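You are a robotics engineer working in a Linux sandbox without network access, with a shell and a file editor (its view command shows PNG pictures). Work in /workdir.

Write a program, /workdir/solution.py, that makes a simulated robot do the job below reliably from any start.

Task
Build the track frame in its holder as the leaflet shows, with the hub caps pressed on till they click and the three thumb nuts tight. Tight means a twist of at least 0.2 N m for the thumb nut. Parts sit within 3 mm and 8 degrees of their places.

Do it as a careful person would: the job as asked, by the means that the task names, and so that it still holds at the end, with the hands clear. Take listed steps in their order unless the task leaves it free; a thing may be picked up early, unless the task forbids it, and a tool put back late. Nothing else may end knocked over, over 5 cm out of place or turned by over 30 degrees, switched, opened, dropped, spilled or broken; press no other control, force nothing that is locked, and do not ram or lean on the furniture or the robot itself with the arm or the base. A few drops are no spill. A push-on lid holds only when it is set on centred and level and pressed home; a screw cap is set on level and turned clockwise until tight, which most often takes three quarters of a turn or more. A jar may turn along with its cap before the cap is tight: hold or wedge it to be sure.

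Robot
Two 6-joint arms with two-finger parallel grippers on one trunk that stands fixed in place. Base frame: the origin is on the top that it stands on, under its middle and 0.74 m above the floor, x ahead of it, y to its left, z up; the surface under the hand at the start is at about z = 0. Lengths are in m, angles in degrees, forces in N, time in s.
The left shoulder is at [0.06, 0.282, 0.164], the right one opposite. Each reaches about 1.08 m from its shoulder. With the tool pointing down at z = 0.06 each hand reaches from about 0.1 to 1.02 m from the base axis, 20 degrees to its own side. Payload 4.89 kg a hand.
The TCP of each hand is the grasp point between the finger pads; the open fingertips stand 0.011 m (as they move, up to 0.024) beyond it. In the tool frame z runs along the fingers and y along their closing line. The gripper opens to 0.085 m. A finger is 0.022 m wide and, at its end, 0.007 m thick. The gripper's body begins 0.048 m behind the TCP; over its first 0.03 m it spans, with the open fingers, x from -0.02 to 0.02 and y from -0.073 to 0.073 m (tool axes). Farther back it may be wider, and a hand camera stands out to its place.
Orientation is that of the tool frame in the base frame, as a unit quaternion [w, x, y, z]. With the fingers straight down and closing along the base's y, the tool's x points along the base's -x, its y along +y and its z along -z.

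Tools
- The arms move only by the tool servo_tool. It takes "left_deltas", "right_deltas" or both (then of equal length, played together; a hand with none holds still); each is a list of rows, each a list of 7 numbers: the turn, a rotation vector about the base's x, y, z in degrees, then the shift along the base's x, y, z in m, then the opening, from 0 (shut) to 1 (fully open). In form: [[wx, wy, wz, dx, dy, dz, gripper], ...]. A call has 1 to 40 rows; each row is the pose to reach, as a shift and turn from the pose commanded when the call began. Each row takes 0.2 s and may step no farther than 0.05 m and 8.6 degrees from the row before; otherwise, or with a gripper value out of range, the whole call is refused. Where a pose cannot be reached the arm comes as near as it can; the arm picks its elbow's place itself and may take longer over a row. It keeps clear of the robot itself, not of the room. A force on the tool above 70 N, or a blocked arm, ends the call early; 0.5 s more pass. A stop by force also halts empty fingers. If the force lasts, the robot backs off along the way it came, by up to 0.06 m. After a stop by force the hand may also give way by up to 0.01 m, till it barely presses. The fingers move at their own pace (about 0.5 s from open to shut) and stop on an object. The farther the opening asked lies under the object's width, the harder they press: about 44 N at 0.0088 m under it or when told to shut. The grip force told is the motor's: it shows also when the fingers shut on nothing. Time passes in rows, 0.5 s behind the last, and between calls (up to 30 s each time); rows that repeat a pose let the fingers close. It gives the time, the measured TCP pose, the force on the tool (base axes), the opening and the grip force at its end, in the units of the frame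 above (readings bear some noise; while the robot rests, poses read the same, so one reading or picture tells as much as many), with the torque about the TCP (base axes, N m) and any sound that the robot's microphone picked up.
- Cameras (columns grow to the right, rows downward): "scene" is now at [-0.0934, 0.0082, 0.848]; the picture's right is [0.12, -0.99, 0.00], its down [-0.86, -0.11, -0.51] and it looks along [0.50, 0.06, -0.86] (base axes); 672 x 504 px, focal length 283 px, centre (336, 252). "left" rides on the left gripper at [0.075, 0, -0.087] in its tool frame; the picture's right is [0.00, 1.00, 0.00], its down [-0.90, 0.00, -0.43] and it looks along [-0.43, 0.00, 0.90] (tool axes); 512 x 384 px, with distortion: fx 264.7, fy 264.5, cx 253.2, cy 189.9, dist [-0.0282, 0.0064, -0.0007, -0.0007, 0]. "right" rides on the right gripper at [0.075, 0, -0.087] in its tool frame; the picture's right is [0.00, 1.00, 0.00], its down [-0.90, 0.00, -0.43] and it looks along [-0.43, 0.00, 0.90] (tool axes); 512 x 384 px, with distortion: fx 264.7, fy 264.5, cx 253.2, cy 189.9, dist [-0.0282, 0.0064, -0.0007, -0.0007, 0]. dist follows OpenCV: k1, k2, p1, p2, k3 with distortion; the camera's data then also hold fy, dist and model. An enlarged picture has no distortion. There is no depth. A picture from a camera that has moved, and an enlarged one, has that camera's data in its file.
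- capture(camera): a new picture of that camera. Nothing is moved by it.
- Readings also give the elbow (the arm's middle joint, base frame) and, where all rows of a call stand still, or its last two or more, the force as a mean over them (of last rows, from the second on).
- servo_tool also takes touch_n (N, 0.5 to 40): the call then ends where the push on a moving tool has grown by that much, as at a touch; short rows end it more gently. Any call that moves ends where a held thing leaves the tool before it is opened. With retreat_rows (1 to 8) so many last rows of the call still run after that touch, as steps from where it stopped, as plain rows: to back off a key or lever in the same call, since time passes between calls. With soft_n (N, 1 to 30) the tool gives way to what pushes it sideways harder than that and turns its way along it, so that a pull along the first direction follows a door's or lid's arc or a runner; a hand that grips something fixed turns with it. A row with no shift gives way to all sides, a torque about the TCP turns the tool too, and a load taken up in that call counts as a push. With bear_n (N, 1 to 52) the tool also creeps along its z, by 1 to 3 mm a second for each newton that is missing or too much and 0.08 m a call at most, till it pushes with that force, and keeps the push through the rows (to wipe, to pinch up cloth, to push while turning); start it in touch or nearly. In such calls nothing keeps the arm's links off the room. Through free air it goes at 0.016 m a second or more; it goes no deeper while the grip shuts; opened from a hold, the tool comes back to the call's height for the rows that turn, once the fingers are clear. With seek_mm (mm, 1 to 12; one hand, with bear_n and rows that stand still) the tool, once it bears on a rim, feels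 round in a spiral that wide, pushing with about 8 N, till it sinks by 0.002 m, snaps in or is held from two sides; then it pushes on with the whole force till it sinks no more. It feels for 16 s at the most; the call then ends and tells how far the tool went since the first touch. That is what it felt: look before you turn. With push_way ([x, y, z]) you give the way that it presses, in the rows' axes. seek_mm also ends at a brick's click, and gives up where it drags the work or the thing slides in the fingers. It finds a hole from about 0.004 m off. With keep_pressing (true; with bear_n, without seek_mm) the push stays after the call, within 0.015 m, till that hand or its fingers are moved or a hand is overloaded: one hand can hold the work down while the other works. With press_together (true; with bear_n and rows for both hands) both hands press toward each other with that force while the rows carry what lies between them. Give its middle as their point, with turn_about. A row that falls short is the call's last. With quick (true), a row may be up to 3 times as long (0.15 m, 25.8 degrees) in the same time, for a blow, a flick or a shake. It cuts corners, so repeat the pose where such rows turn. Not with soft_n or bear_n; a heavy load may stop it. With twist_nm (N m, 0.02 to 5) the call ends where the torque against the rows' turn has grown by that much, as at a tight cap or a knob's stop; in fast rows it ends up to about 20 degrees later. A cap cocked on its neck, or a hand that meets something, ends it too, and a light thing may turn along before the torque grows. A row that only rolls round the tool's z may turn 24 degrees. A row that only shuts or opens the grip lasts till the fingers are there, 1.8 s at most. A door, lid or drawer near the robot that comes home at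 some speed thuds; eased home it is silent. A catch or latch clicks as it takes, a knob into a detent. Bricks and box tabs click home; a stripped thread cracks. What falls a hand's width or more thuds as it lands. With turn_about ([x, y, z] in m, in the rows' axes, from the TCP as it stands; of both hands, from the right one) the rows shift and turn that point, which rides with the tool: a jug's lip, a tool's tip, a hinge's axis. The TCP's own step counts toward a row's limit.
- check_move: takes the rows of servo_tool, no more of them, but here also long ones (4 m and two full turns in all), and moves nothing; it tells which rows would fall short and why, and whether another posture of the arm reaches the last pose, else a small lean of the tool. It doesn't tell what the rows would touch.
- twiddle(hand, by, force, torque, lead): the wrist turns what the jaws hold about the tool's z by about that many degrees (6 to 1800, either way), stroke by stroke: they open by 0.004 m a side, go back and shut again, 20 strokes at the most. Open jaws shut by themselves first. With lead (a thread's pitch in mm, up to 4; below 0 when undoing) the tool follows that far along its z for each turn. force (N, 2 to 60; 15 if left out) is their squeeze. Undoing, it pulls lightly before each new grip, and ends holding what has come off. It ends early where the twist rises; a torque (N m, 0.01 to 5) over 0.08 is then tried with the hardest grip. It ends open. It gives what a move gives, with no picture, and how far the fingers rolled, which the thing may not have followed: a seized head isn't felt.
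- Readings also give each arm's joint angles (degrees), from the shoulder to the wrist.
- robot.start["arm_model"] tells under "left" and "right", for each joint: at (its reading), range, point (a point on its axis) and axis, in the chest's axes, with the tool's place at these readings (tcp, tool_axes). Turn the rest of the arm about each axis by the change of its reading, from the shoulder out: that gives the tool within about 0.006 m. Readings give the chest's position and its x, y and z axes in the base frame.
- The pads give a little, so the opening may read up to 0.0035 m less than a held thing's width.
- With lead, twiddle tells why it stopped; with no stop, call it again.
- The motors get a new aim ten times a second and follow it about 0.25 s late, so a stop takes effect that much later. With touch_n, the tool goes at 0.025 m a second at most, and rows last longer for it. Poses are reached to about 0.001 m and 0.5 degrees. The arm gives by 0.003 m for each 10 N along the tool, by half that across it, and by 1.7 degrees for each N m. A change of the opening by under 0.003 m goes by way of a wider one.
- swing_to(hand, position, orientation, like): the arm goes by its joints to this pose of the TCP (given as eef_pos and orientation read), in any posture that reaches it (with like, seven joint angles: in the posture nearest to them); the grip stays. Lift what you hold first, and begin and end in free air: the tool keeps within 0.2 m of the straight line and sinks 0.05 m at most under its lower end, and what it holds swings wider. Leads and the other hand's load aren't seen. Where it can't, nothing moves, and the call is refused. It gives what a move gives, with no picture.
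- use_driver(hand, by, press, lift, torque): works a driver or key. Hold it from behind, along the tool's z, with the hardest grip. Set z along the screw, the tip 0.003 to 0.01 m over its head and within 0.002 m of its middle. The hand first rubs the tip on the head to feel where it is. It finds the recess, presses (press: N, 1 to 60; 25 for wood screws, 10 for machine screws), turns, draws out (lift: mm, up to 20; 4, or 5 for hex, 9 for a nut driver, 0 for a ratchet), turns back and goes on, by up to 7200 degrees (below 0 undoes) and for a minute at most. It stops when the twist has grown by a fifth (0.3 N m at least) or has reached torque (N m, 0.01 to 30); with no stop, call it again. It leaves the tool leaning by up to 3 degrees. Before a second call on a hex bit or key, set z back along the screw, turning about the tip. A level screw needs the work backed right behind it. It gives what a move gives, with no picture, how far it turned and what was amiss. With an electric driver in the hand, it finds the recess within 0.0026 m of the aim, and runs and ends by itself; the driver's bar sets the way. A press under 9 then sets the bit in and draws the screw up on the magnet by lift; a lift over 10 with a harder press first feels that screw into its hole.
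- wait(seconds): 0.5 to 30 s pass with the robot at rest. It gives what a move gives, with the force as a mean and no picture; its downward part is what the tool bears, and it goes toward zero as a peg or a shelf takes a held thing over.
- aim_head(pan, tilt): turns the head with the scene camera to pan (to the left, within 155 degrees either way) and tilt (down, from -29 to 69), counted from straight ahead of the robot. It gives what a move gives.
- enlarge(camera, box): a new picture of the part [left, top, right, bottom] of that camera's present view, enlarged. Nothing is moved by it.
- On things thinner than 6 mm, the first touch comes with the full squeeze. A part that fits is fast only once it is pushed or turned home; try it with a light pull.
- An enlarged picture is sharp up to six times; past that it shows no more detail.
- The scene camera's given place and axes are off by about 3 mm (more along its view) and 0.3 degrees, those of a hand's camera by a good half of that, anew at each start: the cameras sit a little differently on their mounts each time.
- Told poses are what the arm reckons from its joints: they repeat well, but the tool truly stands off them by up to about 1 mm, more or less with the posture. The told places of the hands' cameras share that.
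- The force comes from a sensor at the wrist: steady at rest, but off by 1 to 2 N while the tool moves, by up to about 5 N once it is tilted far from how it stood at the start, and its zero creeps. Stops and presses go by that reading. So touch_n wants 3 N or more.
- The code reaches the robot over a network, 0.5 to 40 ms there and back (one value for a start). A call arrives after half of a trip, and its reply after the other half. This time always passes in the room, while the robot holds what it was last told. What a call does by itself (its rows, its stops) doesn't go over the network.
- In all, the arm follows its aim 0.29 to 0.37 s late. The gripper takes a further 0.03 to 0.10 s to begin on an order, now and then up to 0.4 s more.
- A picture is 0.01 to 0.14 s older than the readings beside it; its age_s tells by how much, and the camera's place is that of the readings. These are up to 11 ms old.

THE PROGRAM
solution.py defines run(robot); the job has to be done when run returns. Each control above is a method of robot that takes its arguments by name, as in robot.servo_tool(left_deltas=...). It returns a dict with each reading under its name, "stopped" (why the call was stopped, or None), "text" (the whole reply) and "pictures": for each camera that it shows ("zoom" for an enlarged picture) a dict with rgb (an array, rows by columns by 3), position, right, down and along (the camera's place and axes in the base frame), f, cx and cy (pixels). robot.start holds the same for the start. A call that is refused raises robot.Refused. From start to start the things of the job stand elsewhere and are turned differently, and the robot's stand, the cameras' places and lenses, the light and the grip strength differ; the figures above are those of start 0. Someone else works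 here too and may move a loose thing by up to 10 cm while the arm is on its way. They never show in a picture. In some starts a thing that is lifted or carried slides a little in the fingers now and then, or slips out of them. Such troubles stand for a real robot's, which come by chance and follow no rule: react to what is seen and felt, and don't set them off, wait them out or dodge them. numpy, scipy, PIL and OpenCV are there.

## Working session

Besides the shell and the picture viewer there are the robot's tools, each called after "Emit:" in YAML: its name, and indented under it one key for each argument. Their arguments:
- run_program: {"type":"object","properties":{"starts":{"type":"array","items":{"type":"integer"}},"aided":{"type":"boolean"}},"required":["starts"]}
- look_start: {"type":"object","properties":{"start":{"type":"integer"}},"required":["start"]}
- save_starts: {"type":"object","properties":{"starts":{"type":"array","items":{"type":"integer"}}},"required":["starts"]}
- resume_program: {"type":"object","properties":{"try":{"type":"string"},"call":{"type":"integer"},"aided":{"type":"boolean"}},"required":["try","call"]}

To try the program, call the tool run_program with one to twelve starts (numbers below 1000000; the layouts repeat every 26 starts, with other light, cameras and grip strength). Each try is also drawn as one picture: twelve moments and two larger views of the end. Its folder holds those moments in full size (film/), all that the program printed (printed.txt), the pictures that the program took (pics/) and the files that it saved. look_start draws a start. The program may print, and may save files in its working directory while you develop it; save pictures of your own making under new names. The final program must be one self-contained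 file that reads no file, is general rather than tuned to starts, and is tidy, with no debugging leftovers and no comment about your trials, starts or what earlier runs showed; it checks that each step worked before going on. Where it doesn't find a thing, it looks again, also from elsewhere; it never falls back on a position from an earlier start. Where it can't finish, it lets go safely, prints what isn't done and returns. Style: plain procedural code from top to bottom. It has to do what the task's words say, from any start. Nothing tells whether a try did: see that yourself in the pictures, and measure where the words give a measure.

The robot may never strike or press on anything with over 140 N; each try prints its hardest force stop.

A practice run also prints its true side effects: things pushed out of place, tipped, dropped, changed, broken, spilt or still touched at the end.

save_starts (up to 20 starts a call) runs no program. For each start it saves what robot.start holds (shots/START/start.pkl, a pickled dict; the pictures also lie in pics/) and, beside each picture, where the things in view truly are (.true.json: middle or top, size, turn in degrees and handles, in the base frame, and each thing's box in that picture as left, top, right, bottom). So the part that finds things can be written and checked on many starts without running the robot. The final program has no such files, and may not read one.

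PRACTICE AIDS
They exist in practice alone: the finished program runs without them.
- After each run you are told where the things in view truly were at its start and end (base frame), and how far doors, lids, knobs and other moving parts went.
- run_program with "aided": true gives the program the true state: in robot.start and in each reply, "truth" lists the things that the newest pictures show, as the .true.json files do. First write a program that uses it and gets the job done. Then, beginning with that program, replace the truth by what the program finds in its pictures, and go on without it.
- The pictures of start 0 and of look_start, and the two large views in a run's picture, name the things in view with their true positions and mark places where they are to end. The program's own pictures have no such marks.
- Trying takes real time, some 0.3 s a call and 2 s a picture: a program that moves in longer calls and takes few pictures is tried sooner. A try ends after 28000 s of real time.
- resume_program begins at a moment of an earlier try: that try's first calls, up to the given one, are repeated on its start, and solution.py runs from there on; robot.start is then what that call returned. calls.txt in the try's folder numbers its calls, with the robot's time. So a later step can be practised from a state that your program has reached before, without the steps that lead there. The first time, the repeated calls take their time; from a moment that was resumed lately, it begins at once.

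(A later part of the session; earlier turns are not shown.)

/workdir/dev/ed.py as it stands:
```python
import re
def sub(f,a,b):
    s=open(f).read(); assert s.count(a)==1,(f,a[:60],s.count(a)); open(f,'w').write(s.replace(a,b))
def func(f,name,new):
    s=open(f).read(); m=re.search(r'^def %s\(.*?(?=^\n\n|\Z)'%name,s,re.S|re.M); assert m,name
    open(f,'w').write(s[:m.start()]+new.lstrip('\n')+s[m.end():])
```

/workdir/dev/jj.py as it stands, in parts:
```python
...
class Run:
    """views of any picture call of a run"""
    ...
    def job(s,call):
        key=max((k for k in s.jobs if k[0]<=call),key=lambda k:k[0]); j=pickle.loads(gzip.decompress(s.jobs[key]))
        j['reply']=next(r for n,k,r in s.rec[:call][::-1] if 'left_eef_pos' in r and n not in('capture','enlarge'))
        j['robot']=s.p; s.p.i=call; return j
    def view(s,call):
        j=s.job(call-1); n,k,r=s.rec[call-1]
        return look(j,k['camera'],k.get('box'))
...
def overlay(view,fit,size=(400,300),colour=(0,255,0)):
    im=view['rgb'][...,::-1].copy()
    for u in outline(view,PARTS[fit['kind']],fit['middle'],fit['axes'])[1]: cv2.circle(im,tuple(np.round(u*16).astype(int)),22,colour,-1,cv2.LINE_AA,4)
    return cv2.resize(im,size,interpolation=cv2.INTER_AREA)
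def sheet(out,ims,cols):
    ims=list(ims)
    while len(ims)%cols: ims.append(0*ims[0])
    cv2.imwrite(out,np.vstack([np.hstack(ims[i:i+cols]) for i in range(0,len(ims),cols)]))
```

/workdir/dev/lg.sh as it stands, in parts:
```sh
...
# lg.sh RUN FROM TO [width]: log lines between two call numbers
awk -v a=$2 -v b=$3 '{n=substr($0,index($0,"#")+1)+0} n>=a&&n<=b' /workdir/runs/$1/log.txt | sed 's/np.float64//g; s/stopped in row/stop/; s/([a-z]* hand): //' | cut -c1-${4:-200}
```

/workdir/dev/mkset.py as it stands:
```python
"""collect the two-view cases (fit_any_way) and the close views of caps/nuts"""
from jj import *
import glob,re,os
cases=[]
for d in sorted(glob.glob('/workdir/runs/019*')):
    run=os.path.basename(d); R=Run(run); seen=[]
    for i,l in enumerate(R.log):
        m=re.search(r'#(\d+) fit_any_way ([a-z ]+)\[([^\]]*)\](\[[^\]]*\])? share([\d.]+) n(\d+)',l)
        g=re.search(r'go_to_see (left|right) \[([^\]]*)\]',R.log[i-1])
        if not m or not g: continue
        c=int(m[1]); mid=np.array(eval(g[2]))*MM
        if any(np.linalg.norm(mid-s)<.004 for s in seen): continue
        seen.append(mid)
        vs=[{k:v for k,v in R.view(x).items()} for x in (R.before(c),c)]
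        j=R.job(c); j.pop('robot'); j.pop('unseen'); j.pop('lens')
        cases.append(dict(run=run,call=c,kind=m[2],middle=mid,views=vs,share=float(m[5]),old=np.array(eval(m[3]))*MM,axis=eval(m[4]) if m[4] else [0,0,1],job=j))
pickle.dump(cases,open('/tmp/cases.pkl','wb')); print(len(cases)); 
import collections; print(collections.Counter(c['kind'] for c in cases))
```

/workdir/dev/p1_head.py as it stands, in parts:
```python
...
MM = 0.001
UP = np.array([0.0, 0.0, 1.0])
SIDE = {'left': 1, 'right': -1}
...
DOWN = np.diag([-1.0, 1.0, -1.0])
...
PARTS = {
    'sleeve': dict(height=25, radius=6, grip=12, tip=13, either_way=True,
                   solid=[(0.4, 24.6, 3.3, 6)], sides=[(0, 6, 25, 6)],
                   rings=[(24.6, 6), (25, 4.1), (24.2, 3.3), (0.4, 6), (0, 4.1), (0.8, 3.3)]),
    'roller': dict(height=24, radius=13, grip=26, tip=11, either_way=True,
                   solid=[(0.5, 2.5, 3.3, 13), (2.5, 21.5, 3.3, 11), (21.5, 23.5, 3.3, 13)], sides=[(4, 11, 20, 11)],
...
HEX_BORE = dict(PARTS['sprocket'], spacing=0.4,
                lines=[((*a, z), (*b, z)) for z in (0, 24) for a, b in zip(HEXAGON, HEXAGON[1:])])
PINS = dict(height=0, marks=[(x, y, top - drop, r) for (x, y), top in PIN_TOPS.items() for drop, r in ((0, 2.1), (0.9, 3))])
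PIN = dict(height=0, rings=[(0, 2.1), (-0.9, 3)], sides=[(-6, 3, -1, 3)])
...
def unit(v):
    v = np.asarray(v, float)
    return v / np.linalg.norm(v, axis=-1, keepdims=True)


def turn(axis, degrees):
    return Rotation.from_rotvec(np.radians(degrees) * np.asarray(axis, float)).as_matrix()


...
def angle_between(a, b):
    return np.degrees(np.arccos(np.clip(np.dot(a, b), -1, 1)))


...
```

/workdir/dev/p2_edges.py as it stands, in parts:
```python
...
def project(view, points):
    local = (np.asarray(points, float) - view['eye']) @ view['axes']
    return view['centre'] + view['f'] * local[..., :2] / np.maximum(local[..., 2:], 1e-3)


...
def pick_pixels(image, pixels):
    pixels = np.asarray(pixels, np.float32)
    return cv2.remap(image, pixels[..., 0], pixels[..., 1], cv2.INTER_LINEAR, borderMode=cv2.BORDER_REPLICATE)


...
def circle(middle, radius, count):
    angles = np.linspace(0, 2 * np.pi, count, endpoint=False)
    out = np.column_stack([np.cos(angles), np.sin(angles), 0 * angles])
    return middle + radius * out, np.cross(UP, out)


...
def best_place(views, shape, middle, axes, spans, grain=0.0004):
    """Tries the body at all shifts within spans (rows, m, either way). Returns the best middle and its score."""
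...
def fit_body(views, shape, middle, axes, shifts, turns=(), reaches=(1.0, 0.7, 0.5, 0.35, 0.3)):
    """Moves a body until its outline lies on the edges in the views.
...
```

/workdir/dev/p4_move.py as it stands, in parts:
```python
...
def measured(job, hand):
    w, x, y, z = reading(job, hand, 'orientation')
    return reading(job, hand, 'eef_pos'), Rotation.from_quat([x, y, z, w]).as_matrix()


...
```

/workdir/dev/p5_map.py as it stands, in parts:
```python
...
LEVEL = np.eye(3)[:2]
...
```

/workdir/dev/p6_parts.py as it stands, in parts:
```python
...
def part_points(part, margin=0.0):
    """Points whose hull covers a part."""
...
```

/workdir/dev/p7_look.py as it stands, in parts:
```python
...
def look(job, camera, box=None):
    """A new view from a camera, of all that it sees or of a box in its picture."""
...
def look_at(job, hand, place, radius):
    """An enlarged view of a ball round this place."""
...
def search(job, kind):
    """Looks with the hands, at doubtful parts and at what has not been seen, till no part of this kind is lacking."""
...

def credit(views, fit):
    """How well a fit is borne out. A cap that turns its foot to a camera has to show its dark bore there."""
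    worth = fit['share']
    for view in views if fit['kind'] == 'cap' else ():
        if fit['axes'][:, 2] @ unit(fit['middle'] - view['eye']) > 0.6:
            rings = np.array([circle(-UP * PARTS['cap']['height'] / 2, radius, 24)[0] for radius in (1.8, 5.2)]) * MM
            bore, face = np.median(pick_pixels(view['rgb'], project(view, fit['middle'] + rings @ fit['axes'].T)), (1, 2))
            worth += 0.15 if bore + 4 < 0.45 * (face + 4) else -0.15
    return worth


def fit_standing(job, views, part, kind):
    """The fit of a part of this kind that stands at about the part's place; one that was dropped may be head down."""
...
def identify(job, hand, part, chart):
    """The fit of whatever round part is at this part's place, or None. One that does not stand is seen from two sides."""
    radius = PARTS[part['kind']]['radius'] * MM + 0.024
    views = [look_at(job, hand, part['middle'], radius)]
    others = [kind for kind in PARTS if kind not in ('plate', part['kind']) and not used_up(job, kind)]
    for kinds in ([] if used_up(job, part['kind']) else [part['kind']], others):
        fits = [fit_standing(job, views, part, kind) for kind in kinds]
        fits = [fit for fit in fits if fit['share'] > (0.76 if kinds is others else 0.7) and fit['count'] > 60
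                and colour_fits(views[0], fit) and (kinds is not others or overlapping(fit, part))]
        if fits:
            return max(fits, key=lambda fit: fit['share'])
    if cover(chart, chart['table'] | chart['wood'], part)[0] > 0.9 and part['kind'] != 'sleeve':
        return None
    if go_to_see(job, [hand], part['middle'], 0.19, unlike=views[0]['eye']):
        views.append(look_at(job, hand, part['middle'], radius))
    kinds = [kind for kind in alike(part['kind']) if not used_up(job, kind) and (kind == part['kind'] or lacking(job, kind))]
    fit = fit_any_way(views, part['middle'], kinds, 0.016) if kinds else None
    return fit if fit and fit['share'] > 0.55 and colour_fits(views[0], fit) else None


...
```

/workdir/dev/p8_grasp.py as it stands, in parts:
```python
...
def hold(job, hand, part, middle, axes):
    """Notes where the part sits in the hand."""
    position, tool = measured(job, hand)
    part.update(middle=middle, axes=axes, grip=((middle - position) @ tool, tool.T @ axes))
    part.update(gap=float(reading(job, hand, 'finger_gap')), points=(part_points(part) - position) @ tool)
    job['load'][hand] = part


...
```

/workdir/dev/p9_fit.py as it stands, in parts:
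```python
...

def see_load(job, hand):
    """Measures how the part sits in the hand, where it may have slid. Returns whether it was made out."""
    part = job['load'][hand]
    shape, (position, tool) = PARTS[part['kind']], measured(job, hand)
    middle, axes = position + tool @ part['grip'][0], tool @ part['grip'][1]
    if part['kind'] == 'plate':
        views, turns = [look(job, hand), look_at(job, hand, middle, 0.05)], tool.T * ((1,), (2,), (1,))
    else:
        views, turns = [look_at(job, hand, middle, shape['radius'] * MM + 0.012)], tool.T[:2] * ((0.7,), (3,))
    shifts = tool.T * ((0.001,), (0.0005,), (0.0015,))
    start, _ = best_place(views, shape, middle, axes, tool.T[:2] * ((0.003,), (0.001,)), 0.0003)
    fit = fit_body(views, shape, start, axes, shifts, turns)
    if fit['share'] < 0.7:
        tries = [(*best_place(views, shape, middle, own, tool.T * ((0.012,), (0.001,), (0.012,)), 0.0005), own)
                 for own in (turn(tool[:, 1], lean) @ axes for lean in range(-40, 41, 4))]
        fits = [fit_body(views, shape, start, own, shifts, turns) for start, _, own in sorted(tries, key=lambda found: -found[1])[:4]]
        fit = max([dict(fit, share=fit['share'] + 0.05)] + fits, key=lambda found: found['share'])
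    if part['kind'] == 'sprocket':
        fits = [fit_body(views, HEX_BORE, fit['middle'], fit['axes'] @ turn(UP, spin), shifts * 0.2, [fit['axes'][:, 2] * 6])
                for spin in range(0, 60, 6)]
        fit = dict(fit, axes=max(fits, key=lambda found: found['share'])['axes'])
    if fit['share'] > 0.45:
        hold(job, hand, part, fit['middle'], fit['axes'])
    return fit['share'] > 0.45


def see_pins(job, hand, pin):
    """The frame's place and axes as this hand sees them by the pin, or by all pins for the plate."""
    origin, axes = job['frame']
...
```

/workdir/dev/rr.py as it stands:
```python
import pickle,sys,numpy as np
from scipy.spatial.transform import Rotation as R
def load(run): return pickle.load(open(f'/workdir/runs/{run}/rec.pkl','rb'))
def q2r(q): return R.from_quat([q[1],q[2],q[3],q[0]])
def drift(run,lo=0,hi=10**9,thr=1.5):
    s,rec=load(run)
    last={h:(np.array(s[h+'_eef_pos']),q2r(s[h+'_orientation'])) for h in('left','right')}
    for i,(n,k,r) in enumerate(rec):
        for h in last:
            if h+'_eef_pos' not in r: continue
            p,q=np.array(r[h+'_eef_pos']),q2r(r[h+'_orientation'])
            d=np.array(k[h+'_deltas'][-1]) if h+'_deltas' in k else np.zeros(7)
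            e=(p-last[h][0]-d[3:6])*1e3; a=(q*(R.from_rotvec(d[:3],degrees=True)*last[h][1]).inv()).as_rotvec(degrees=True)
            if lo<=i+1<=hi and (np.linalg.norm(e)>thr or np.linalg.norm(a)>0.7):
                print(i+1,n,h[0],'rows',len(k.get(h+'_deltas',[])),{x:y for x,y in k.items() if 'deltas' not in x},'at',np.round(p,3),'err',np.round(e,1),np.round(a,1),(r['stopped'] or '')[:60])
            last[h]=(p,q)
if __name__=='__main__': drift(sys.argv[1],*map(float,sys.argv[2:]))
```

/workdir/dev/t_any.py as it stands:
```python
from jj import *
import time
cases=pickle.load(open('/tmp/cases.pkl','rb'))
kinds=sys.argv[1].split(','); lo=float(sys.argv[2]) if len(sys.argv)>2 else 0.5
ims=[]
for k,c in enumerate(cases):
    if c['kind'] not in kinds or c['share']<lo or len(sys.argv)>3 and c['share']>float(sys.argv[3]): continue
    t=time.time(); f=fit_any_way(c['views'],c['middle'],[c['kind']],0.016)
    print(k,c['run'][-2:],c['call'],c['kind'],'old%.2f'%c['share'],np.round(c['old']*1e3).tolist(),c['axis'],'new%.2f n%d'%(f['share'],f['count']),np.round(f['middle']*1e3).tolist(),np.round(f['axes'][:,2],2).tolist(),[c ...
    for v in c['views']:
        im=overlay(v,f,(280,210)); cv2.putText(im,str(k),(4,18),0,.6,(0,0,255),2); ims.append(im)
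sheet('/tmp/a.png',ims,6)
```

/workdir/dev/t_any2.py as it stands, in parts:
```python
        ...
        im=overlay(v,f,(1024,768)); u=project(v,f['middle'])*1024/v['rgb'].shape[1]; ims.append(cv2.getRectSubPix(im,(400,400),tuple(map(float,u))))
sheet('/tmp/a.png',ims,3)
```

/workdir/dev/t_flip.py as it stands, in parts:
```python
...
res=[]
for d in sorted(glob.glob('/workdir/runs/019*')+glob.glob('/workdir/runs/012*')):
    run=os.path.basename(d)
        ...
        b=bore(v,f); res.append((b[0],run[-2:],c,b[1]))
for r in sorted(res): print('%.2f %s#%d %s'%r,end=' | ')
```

```bash
cd /workdir/dev; cat > t_flip2.py <<'E'
from jj import *
import glob,re,os
HUB=dict(PARTS['nut'],rings=[(0.2,6.5)],sides=[])
res=[]
for d in sorted(glob.glob('/workdir/runs/019*')+glob.glob('/workdir/runs/012*')):
    run=os.path.basename(d)
    try: R=Run(run)
    except Exception as e: continue
    done=set()
    for i,l in enumerate(R.log):
        m=re.search(r'#(\d+) fit_standing (nut)\[([^\]]*)\](\[[^\]]*\])? share([\d.]+) n(\d+)',l)
        if not m or float(m[5])<0.55 or m[1] in done: continue
        done.add(m[1]); c=int(m[1]); kind=m[2]; mid=np.array(eval(m[3]))*MM
        v=R.view(c); out=[]
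        for axes in (np.eye(3),DOWN):
            s,_=best_place([v],PARTS[kind],mid,axes,LEVEL*0.018,0.0006)
            f=fit_body([v],PARTS[kind],s,axes,np.diag((0.001,0.001,0.0003)),LEVEL*0.7); out.append(f)
        h=fit_body([v],HUB,f['middle'],f['axes'],LEVEL*0.0003,(),(0.5,0.3))
        res.append((h['share'],run[-2:],c,out[0]['share'],f['share'],overlay(v,dict(f,kind='nut'),(240,180))))
res.sort(key=lambda r:-r[0])
for r in res: print('%.2f %s#%d up%.2f dn%.2f'%r[:5],end=' | ')
for r in res[:18]: cv2.putText(r[5],'%.2f %s#%d'%r[:3],(4,18),0,.5,(0,0,255),2)
sheet('/tmp/a.png',[r[5] for r in res[:18]],6)
E
time python3 t_flip2.py | sed 's/np.float64//g'
```

```text
0.68 37#1061 up0.59 dn0.79 | 0.67 37#945 up0.58 dn0.79 | 0.62 31#569 up0.51 dn0.67 | 0.59 35#521 up0.46 dn0.72 | 0.58 31#726 up0.67 dn0.62 | 0.56 37#919 up0.60 dn0.72 | 0.52 37#925 up0.63 dn0.72 | 0.45 32#467 up0.59 dn0.61 | 0.45 t9#366 up0.89 dn0.56 | 0.45 t9#745 up0.87 dn0.63 | 0.40 t6#430 up0.79 dn0.61 | 0.39 11#472 up0.82 dn0.62 | 0.38 32#591 up0.67 dn0.69 | 0.37 10#523 up0.78 dn0.53 | 0.37 32#586 up0.70 dn0.61 | 0.34 32#664 up0.58 dn0.61 | 0.34 29#237 up0.73 dn0.53 | 0.34 37#867 up0.82 dn0.68 | 0.33 11#661 up0.88 dn0.50 | 0.33 t7#444 up0.82 dn0.59 | 0.33 t9#585 up0.81 dn0.50 | 0.33 37#1076 up0.90 dn0.42 | 0.32 38#633 up0.86 dn0.51 | 0.31 t6#414 up0.70 dn0.60 | 0.31 t6#444 up0.88 dn0.50 | 0.30 28#658 up0.59 dn0.44 | 0.30 t7#585 up0.81 dn0.55 | 0.30 28#939 up0.78 dn0.56 | 0.29 t4#1035 up0.89 dn0.56 | 0.28 t6#505 up0.85 dn0.47 | 0.27 t4#500 up0.82 dn0.56 | 0.26 t8#380 up0.65 dn0.58 | 0.26 t7#727 up0.86 dn0.53 | 0.26 t2#930 up0.87 dn0.51 | 0.24 37#870 up0.85 dn0.44 | 0.23 27#788 up0.71 dn0.59 | 0.23 t6#566 up0.91 dn0.53 | 0.23 t8#397 up0.85 dn0.51 | 0.23 35#502 up0.81 dn0.48 | 0.23 38#666 up0.79 dn0.53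 | 0.23 t8#635 up0.86 dn0.58 | 0.22 t3#388 up0.89 dn0.56 | 0.22 37#819 up0.82 dn0.51 | 0.22 31#548 up0.64 dn0.48 | 0.22 t4#438 up0.91 dn0.58 | 0.22 38#747 up0.84 dn0.50 | 0.22 37#699 up0.86 dn0.54 | 0.22 37#642 up0.56 dn0.38 | 0.20 37#980 up0.84 dn0.60 | 0.20 t5#573 up0.88 dn0.58 | 0.19 t4#1014 up0.86 dn0.47 | 0.19 38#647 up0.90 dn0.46 | 0.17 t0#502 up0.87 dn0.51 | 0.16 38#552 up0.85 dn0.50 | 0.16 t8#878 up0.85 dn0.56 | 0.16 t5#397 up0.68 dn0.63 | 0.16 t0#578 up0.85 dn0.46 | 0.15 t5#413 up0.85 dn0.53 | 0.15 t1#618 up0.84 dn0.45 | 0.15 t0#431 up0.85 dn0.49 | 0.13 t5#489 up0.90 dn0.52 | 0.13 t1#857 up0.84 dn0.50 | 0.13 t1#417 up0.80 dn0.47 | 0.11 t4#589 up0.86 dn0.35 | 0.11 t4#1445 up0.85 dn0.34 | 0.11 t2#634 up0.83 dn0.49 | 0.10 t3#368 up0.71 dn0.50 | 0.10 t4#1133 up0.84 dn0.42 | 0.10 t3#525 up0.82 dn0.51 | 0.09 t3#349 up0.82 dn0.53 | 0.09 t4#1489 up0.85 dn0.42 | 0.09 28#685 up0.86 dn0.45 | 0.09 t3#460 up0.79 dn0.52 | 0.09 t4#1585 up0.87 dn0.40 | 0.08 t4#1403 up0.83 dn0.42 | 0.08 10#397 up0.90 dn0.47 | 0.08 28#827 up0.83 dn0.50 | 0.08 10#459 up0.80 dn0.48 | 0.08 t4#1671 up0.85 dn0.40 | 0.08 28#808 up0.86 dn0.47 | 0.07 t4#1310 up0.83 dn0.41 | 0.05 t4#1224 up0.87 dn0.42 | 
real	0m4.361s
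user	0m4.174s
sys	0m0.152s
```

View /tmp/a.png

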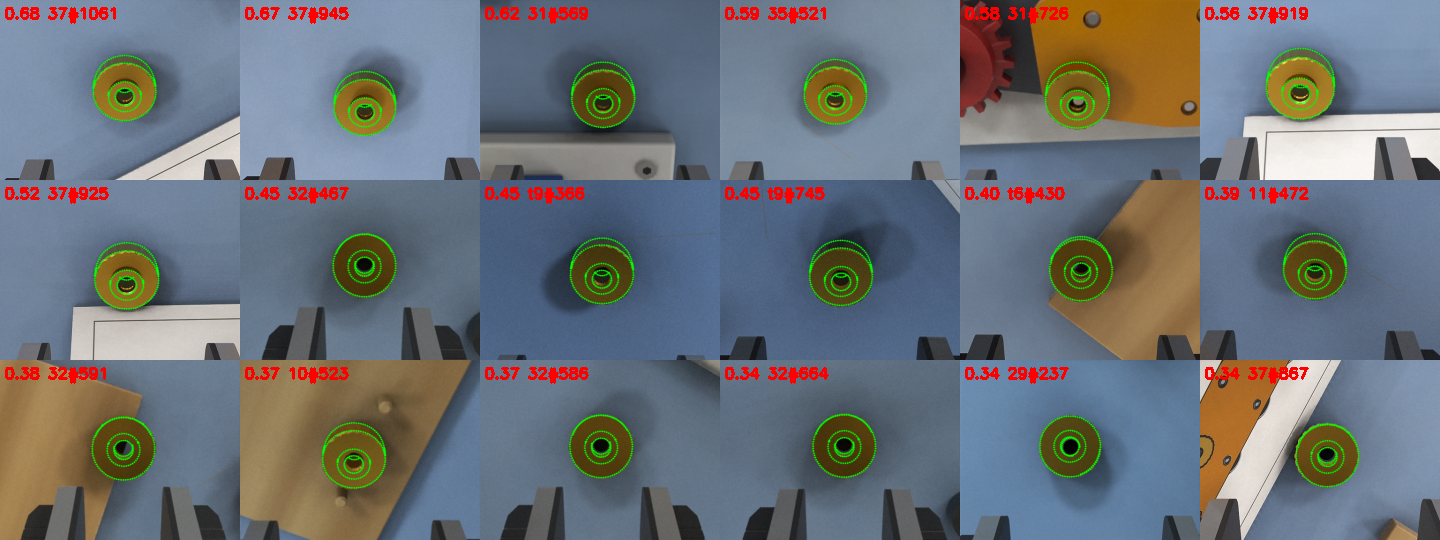

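```bash
cd /workdir/dev; python3 - <<'E'
from ed import *
func('p7_look.py','credit','''def credit(views, fit):
    """How well a fit is borne out. A cap that turns its foot to a camera has to show its dark bore, a nut its hub."""
    worth = fit['share'] - 30 * max(-part_points(fit)[:, 2].min() - 0.001, 0)
    for view in (view for view in views if fit['axes'][:, 2] @ unit(fit['middle'] - view['eye']) > 0.6):
        if fit['kind'] == 'cap':
            rings = np.array([circle(-UP * PARTS['cap']['height'] / 2, radius, 24)[0] for radius in (1.8, 5.2)]) * MM
            bore, face = np.median(pick_pixels(view['rgb'], project(view, fit['middle'] + rings @ fit['axes'].T)), (1, 2))
            worth += 0.15 if bore + 4 < 0.45 * (face + 4) else -0.15
        if fit['kind'] == 'nut':
            worth += 0.5 * (fit_body([view], NUT_HUB, fit['middle'], fit['axes'], LEVEL * 0.0003, (), (0.5, 0.3))['share'] - 0.45)
    return worth
''')
sub('p1_head.py',"PINS = dict(height=0","NUT_HUB = dict(PARTS['nut'], rings=[(0.2, 6.5)], sides=[])\nPINS = dict(height=0")
sub('p7_look.py',"if fit['share'] > (0.76 if kinds is others else 0.7)","if credit(views, fit) > (0.76 if kinds is others else 0.7)")
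func('p9_fit.py','see_load','''def see_load(job, hand):
    """Measures how the part sits in the hand, where it may have slid or turned. Returns whether it was made out."""
    part = job['load'][hand]
    kind, shape, (position, tool) = part['kind'], PARTS[part['kind']], measured(job, hand)
    middle, axes = position + tool @ part['grip'][0], tool @ part['grip'][1]
    if kind == 'plate':
        views, turns = [look(job, hand), look_at(job, hand, middle, 0.05)], tool.T * ((1,), (2,), (1,))
    else:
        views, turns = [look_at(job, hand, middle, shape['radius'] * MM + 0.012)], tool.T[:2] * ((0.7,), (3,))
    shifts = tool.T * ((0.001,), (0.0005,), (0.0015,))
    start, _ = best_place(views, shape, middle, axes, tool.T[:2] * ((0.003,), (0.001,)), 0.0003)
    fit = dict(fit_body(views, shape, start, axes, shifts, turns), kind=kind)
    leans = [180] if kind in ('cap', 'nut') else []
    if fit['share'] < 0.7:
        leans = range(-40, 41, 4) if kind == 'plate' else range(-88, 92 if shape['either_way'] else 272, 4)
    tries = [(*best_place(views, shape, middle, own, tool.T * ((0.012,), (0.001,), (0.012,)), 0.0005), own)
             for own in (turn(tool[:, 1], lean) @ axes for lean in leans)]
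    fits = [dict(fit_body(views, shape, start, own, shifts, turns), kind=kind)
            for start, _, own in sorted(tries, key=lambda found: -found[1])[:8]]
    fit = max([fit] + fits, key=lambda found: credit(views, found) + 0.05 * (found is fit))
    if kind == 'sprocket':
        fits = [fit_body(views, HEX_BORE, fit['middle'], fit['axes'] @ turn(UP, spin), shifts * 0.2, [fit['axes'][:, 2] * 6])
                for spin in range(0, 60, 6)]
        fit = dict(fit, axes=max(fits, key=lambda found: found['share'])['axes'])
    if fit['share'] > 0.42:
        hold(job, hand, part, fit['middle'], fit['axes'])
    return fit['share'] > 0.42
''')
E
cat dv.py | head -20
cat > t_load.py <<'E'
from jj import *
import glob,re,os,dv,time
G=see_load.__globals__
ims=[];res={}
for d in sorted(glob.glob('/workdir/runs/019*')+glob.glob('/workdir/runs/012*')):
    run=os.path.basename(d); R=Run(run); last=None
    for i,l in enumerate(R.log):
        m=re.search(r'#(\d+) see_load (\w+) grip\[([^\]]*)\] axis\[([^\]]*)\] share([\d.]+)',l)
        if not m: continue
        c=int(m[1])
        key=max((k for k in R.jobs if k[0]<=c),key=lambda k:k[0])
        if key==last or key[1]!='fit_on': continue
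        last=key
        j=R.job(c-1); hand=next((h for h in SIDE if j['load'][h]),None)
        if not hand or j['load'][hand]['kind']=='plate': continue
        p=j['load'][hand]; a0=p['grip'][1][:,2].copy(); g0=p['grip'][0].copy()
        cr=[]
        f0=G['credit']
        def spy(views,fit): r=f0(views,fit); cr.append((r,fit,views)); return r
        G['credit']=spy; t=time.process_time(); ok=see_load(j,hand); G['credit']=f0
        turned=angle_between(a0,p['grip'][1][:,2]); old=np.array(eval(m[3]))*MM
        res.setdefault(p['kind'],[]).append((cr[0][0],cr[0][0]-max([x[0] for x in cr[1:]],default=-9),np.linalg.norm((old-p['grip'][0])[:2])*1e3))
        if turned>12 or not ok or cr[0][0]<0.6:
            b=max(cr,key=lambda x:x[0]+0.05*(x is cr[0]))
            print(run[-2:],c,p['kind'],ok,'turned%.0f'%turned,'first%.2f best%.2f'%(cr[0][0],b[0]),'old',m[5],'%.1fs'%(time.process_time()-t))
            im=overlay(b[2][0],b[1],(240,180)); cv2.putText(im,'%s %d %.0f'%(run[-2:],c,turned),(4,18),0,.5,(0,0,255),2); ims.append(im)
for k,v in res.items():
    v=np.array(v); print(k,len(v),'credit',np.percentile(v[:,0],(0,10,50)).round(2),'margin',np.sort(v[:,1])[:12].round(2) if k in('cap','nut') else '','shift',np.percentile(v[:,2],(50,90,100)).round(2))
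sheet('/tmp/a.png',ims,6)
E
time python3 t_load.py
```

```text
import glob,json,os
from load import load,sheet
_src=''.join(open(f).read() for f in sorted(glob.glob(os.path.dirname(os.path.abspath(__file__))+'/p[0-9]*_*.py')))
exec(compile(_src,'sol','exec'))
def lv(path):
    p=load(path)
    A=np.stack([p['right'],p['down'],p['along']],1); u,_,vt=np.linalg.svd(A)
    rgb=p['rgb']; f=p['f']; c=np.array([p['cx'],p['cy']])-0.5
    if 'dist' in p:
        K=np.array([[f,0,c[0]],[0,p['fy'],c[1]],[0,0,1]]); K2=K.copy(); K2[1,1]=f
        rgb=cv2.undistort(rgb,K,p['dist'],None,K2)
    return dict(rgb=rgb,eye=p['position'],axes=u@vt,f=f,centre=c)
def draw(view,shape,m,a,col=(0,255,0),im=None,scale=1):
    im=cv2.resize(view['rgb'],None,fx=scale,fy=scale,interpolation=cv2.INTER_CUBIC) if im is None else im
    _,px,_=outline(view,shape,m,a if np.ndim(a)==2 else axes_along(a))
    for u,v in np.round((px+0.5)*scale-0.5).astype(int): im[v:v+1,u:u+1]=col
    return im
def crop(view,im,m,half,scale=1,out=None):
    u,v=(project(view,m)+.5)*scale; r=int(half*view['f']/np.linalg.norm(m-view['eye'])*scale)
    c=cv2.getRectSubPix(im,(2*r,2*r),(float(round(u))+.5,float(round(v))+.5))
t0 285 sprocket True turned75 first0.33 best0.60 old 0.52 0.3s
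sleeve 68 credit [0.84 0.89 0.93] margin  shift [0.04 0.06 0.06]
roller 110 credit [0.84 0.86 0.89] margin  shift [0.04 0.05 0.07]
top roller 43 credit [0.8  0.84 0.9 ] margin  shift [0.04 0.05 0.06]
idler 20 credit [0.69 0.73 0.76] margin  shift [0.04 0.06 0.06]
sprocket 21 credit [0.33 0.87 0.91] margin  shift [0.05 0.06 5.74]
cap 47 credit [0.64 0.88 0.95] margin [-0.01  0.    0.04  0.11  0.11  0.13  0.13  0.15  0.15  0.17  0.19  0.24] shift [0.04 0.05 0.06]
nut 44 credit [0.8  0.88 0.92] margin [0.27 0.36 0.37 0.38 0.4  0.42 0.42 0.42 0.43 0.45 0.45 0.45] shift [0.04 0.06 0.07]
real	0m17.314s
user	0m16.247s
sys	0m0.300s
```

```bash
cd /workdir/dev; python3 - <<'E'
from ed import *
func('p7_look.py','credit','''def credit(views, fit):
    """How well a fit is borne out. Only its foot shows a cap's dark bore or a nut's hub, and nothing sinks into the table."""
    worth = fit['share'] - 30 * max(-part_points(fit)[:, 2].min() - 0.001, 0)
    for view in views:
        away = fit['axes'][:, 2] @ unit(fit['middle'] - view['eye'])
        if fit['kind'] == 'cap' and abs(away) > 0.6:
            rings = np.array([circle(UP * (-7.5 if away > 0 else 4.5), radius, 24)[0] for radius in (1.8, 5.2)]) * MM
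            bore, face = np.median(pick_pixels(view['rgb'], project(view, fit['middle'] + rings @ fit['axes'].T)), (1, 2))
            worth -= 0.3 * ((bore + 4 < 0.45 * (face + 4)) != (away > 0))
        if fit['kind'] == 'nut' and away > 0.6:
            worth += 0.5 * (fit_body([view], NUT_HUB, fit['middle'], fit['axes'], LEVEL * 0.0003, (), (0.5, 0.3))['share'] - 0.45)
    return worth
''')
E
python3 t_load.py; cp /tmp/a.png /tmp/b.png; python3 mkset.py >/dev/null; python3 t_any.py nut,idler 0.45 | cut -c1-170
```

```text
t0 285 sprocket True turned75 first0.33 best0.60 old 0.52 0.2s
28 528 cap True turned0 first0.60 best0.60 old 0.90 0.0s
29 795 cap True turned178 first0.59 best0.69 old 0.89 0.0s
sleeve 68 credit [0.84 0.89 0.93] margin  shift [0.04 0.06 0.06]
roller 110 credit [0.84 0.86 0.89] margin  shift [0.04 0.05 0.07]
top roller 43 credit [0.8  0.84 0.9 ] margin  shift [0.04 0.05 0.06]
idler 20 credit [0.69 0.73 0.76] margin  shift [0.04 0.06 0.06]
sprocket 21 credit [0.33 0.87 0.91] margin  shift [0.05 0.06 5.74]
cap 47 credit [0.59 0.65 0.92] margin [-0.11 -0.04 -0.04 -0.02 -0.02 -0.01 -0.   -0.    0.    0.02  0.04  0.39] shift [0.04 0.06 7.36]
nut 44 credit [0.8  0.88 0.92] margin [0.27 0.36 0.37 0.38 0.4  0.42 0.42 0.42 0.43 0.45 0.45 0.45] shift [0.04 0.06 0.07]
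14 28 660 nut old0.82 [236.0, -78.0, 10.0] [-0.54, 0.01, 0.84] new0.85 n404 [236.0, -78.0, 10.0] [-0.53, 0.0, 0.85] [True, True] 1.0s
15 28 666 nut old0.86 [236.0, -79.0, 10.0] [-0.54, -0.0, 0.84] new0.85 n385 [236.0, -79.0, 10.0] [-0.54, 0.0, 0.84] [True, True] 0.9s
16 28 793 nut old0.85 [218.0, 67.0, 14.0] [1.0, -0.03, -0.01] new0.86 n438 [218.0, 67.0, 14.0] [1.0, -0.03, 0.0] [True, True] 1.1s
38 31 376 idler old0.66 [530.0, 302.0, 12.0] [0, 0, 1] new0.66 n826 [530.0, 302.0, 12.0] [0.0, 0.01, 1.0] [True, True] 1.1s
40 31 550 nut old0.75 [227.0, -306.0, 7.0] [0, 0, 1] new0.76 n382 [227.0, -306.0, 7.0] [0.04, -0.02, 1.0] [True, True] 1.1s
41 31 571 nut old0.74 [276.0, -270.0, 3.0] [0, 0, 1] new0.74 n387 [276.0, -270.0, 3.0] [0.03, -0.02, 1.0] [True, True] 1.0s
42 31 722 nut old0.72 [316.0, -146.0, 54.0] [0, 0, 1] new0.71 n385 [316.0, -146.0, 54.0] [-0.04, 0.01, 1.0] [True, True] 1.0s
43 31 728 nut old0.53 [319.0, -146.0, 51.0] [-0.49, 0.12, 0.86] new0.69 n384 [315.0, -145.0, 54.0] [-0.04, -0.02, 1.0] [True, True] 1.0s
46 32 443 idler old0.52 [347.0, 209.0, 20.0] [0.07, 0.4, 0.91] new0.76 n841 [348.0, 210.0, 21.0] [-0.0, 0.34, 0.94] [True, True] 1.0s
47 32 448 idler old0.55 [347.0, 210.0, 21.0] [0.05, 0.39, 0.92] new0.74 n860 [347.0, 210.0, 21.0] [0.01, 0.35, 0.94] [True, True] 0.9s
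48 32 469 nut old0.66 [154.0, -229.0, 7.0] [0, 0, 1] new0.65 n356 [154.0, -229.0, 7.0] [-0.01, -0.0, 1.0] [True, True] 1.0s
50 32 588 nut old0.76 [284.0, -249.0, 7.0] [0, 0, 1] new0.77 n381 [284.0, -249.0, 7.0] [-0.01, -0.02, 1.0] [True, True] 1.0s
51 32 593 nut old0.75 [281.0, -412.0, 15.0] [0, 0, 1] new0.76 n382 [281.0, -412.0, 15.0] [-0.04, -0.01, 1.0] [True, True] 0.9s
69 35 538 nut old0.83 [189.0, -109.0, 13.0] [-0.14, -0.99, -0.01] new0.86 n439 [189.0, -109.0, 13.0] [-0.14, -0.99, 0.0] [True, True] 1.0s
70 35 552 nut old0.83 [189.0, -110.0, 13.0] [-0.15, -0.99, -0.0] new0.85 n439 [189.0, -110.0, 13.0] [-0.15, -0.99, 0.0] [True, True] 1.0s
72 36 274 idler old0.76 [116.0, 250.0, 12.0] [0, 0, 1] new0.76 n825 [116.0, 250.0, 12.0] [0.0, 0.0, 1.0] [True, True] 1.0s
73 36 298 idler old0.72 [146.0, 181.0, 12.0] [0, 0, 1] new0.73 n826 [146.0, 181.0, 12.0] [-0.0, 0.0, 1.0] [True, True] 1.0s
79 37 644 nut old0.86 [423.0, -28.0, 9.0] [0.53, -0.01, 0.85] new0.86 n381 [423.0, -28.0, 9.0] [0.53, -0.01, 0.85] [True, True] 1.0s
80 37 649 nut old0.83 [423.0, -27.0, 9.0] [0.54, -0.03, 0.84] new0.83 n385 [423.0, -27.0, 9.0] [0.54, -0.03, 0.84] [True, True] 1.0s
81 37 788 nut old0.75 [557.0, 7.0, 13.0] [0.05, -1.0, -0.02] new0.73 n462 [557.0, 7.0, 13.0] [0.08, -1.0, 0.01] [True, True] 1.0s
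82 37 805 nut old0.84 [509.0, -109.0, 13.0] [0.06, -1.0, -0.01] new0.84 n425 [509.0, -109.0, 13.0] [0.05, -1.0, -0.01] [True, True] 1.0s
83 37 921 nut old0.79 [567.0, -122.0, 2.0] [0, 0, 1] new0.79 n389 [567.0, -122.0, 2.0] [-0.01, -0.01, 1.0] [True, True] 1.0s
```

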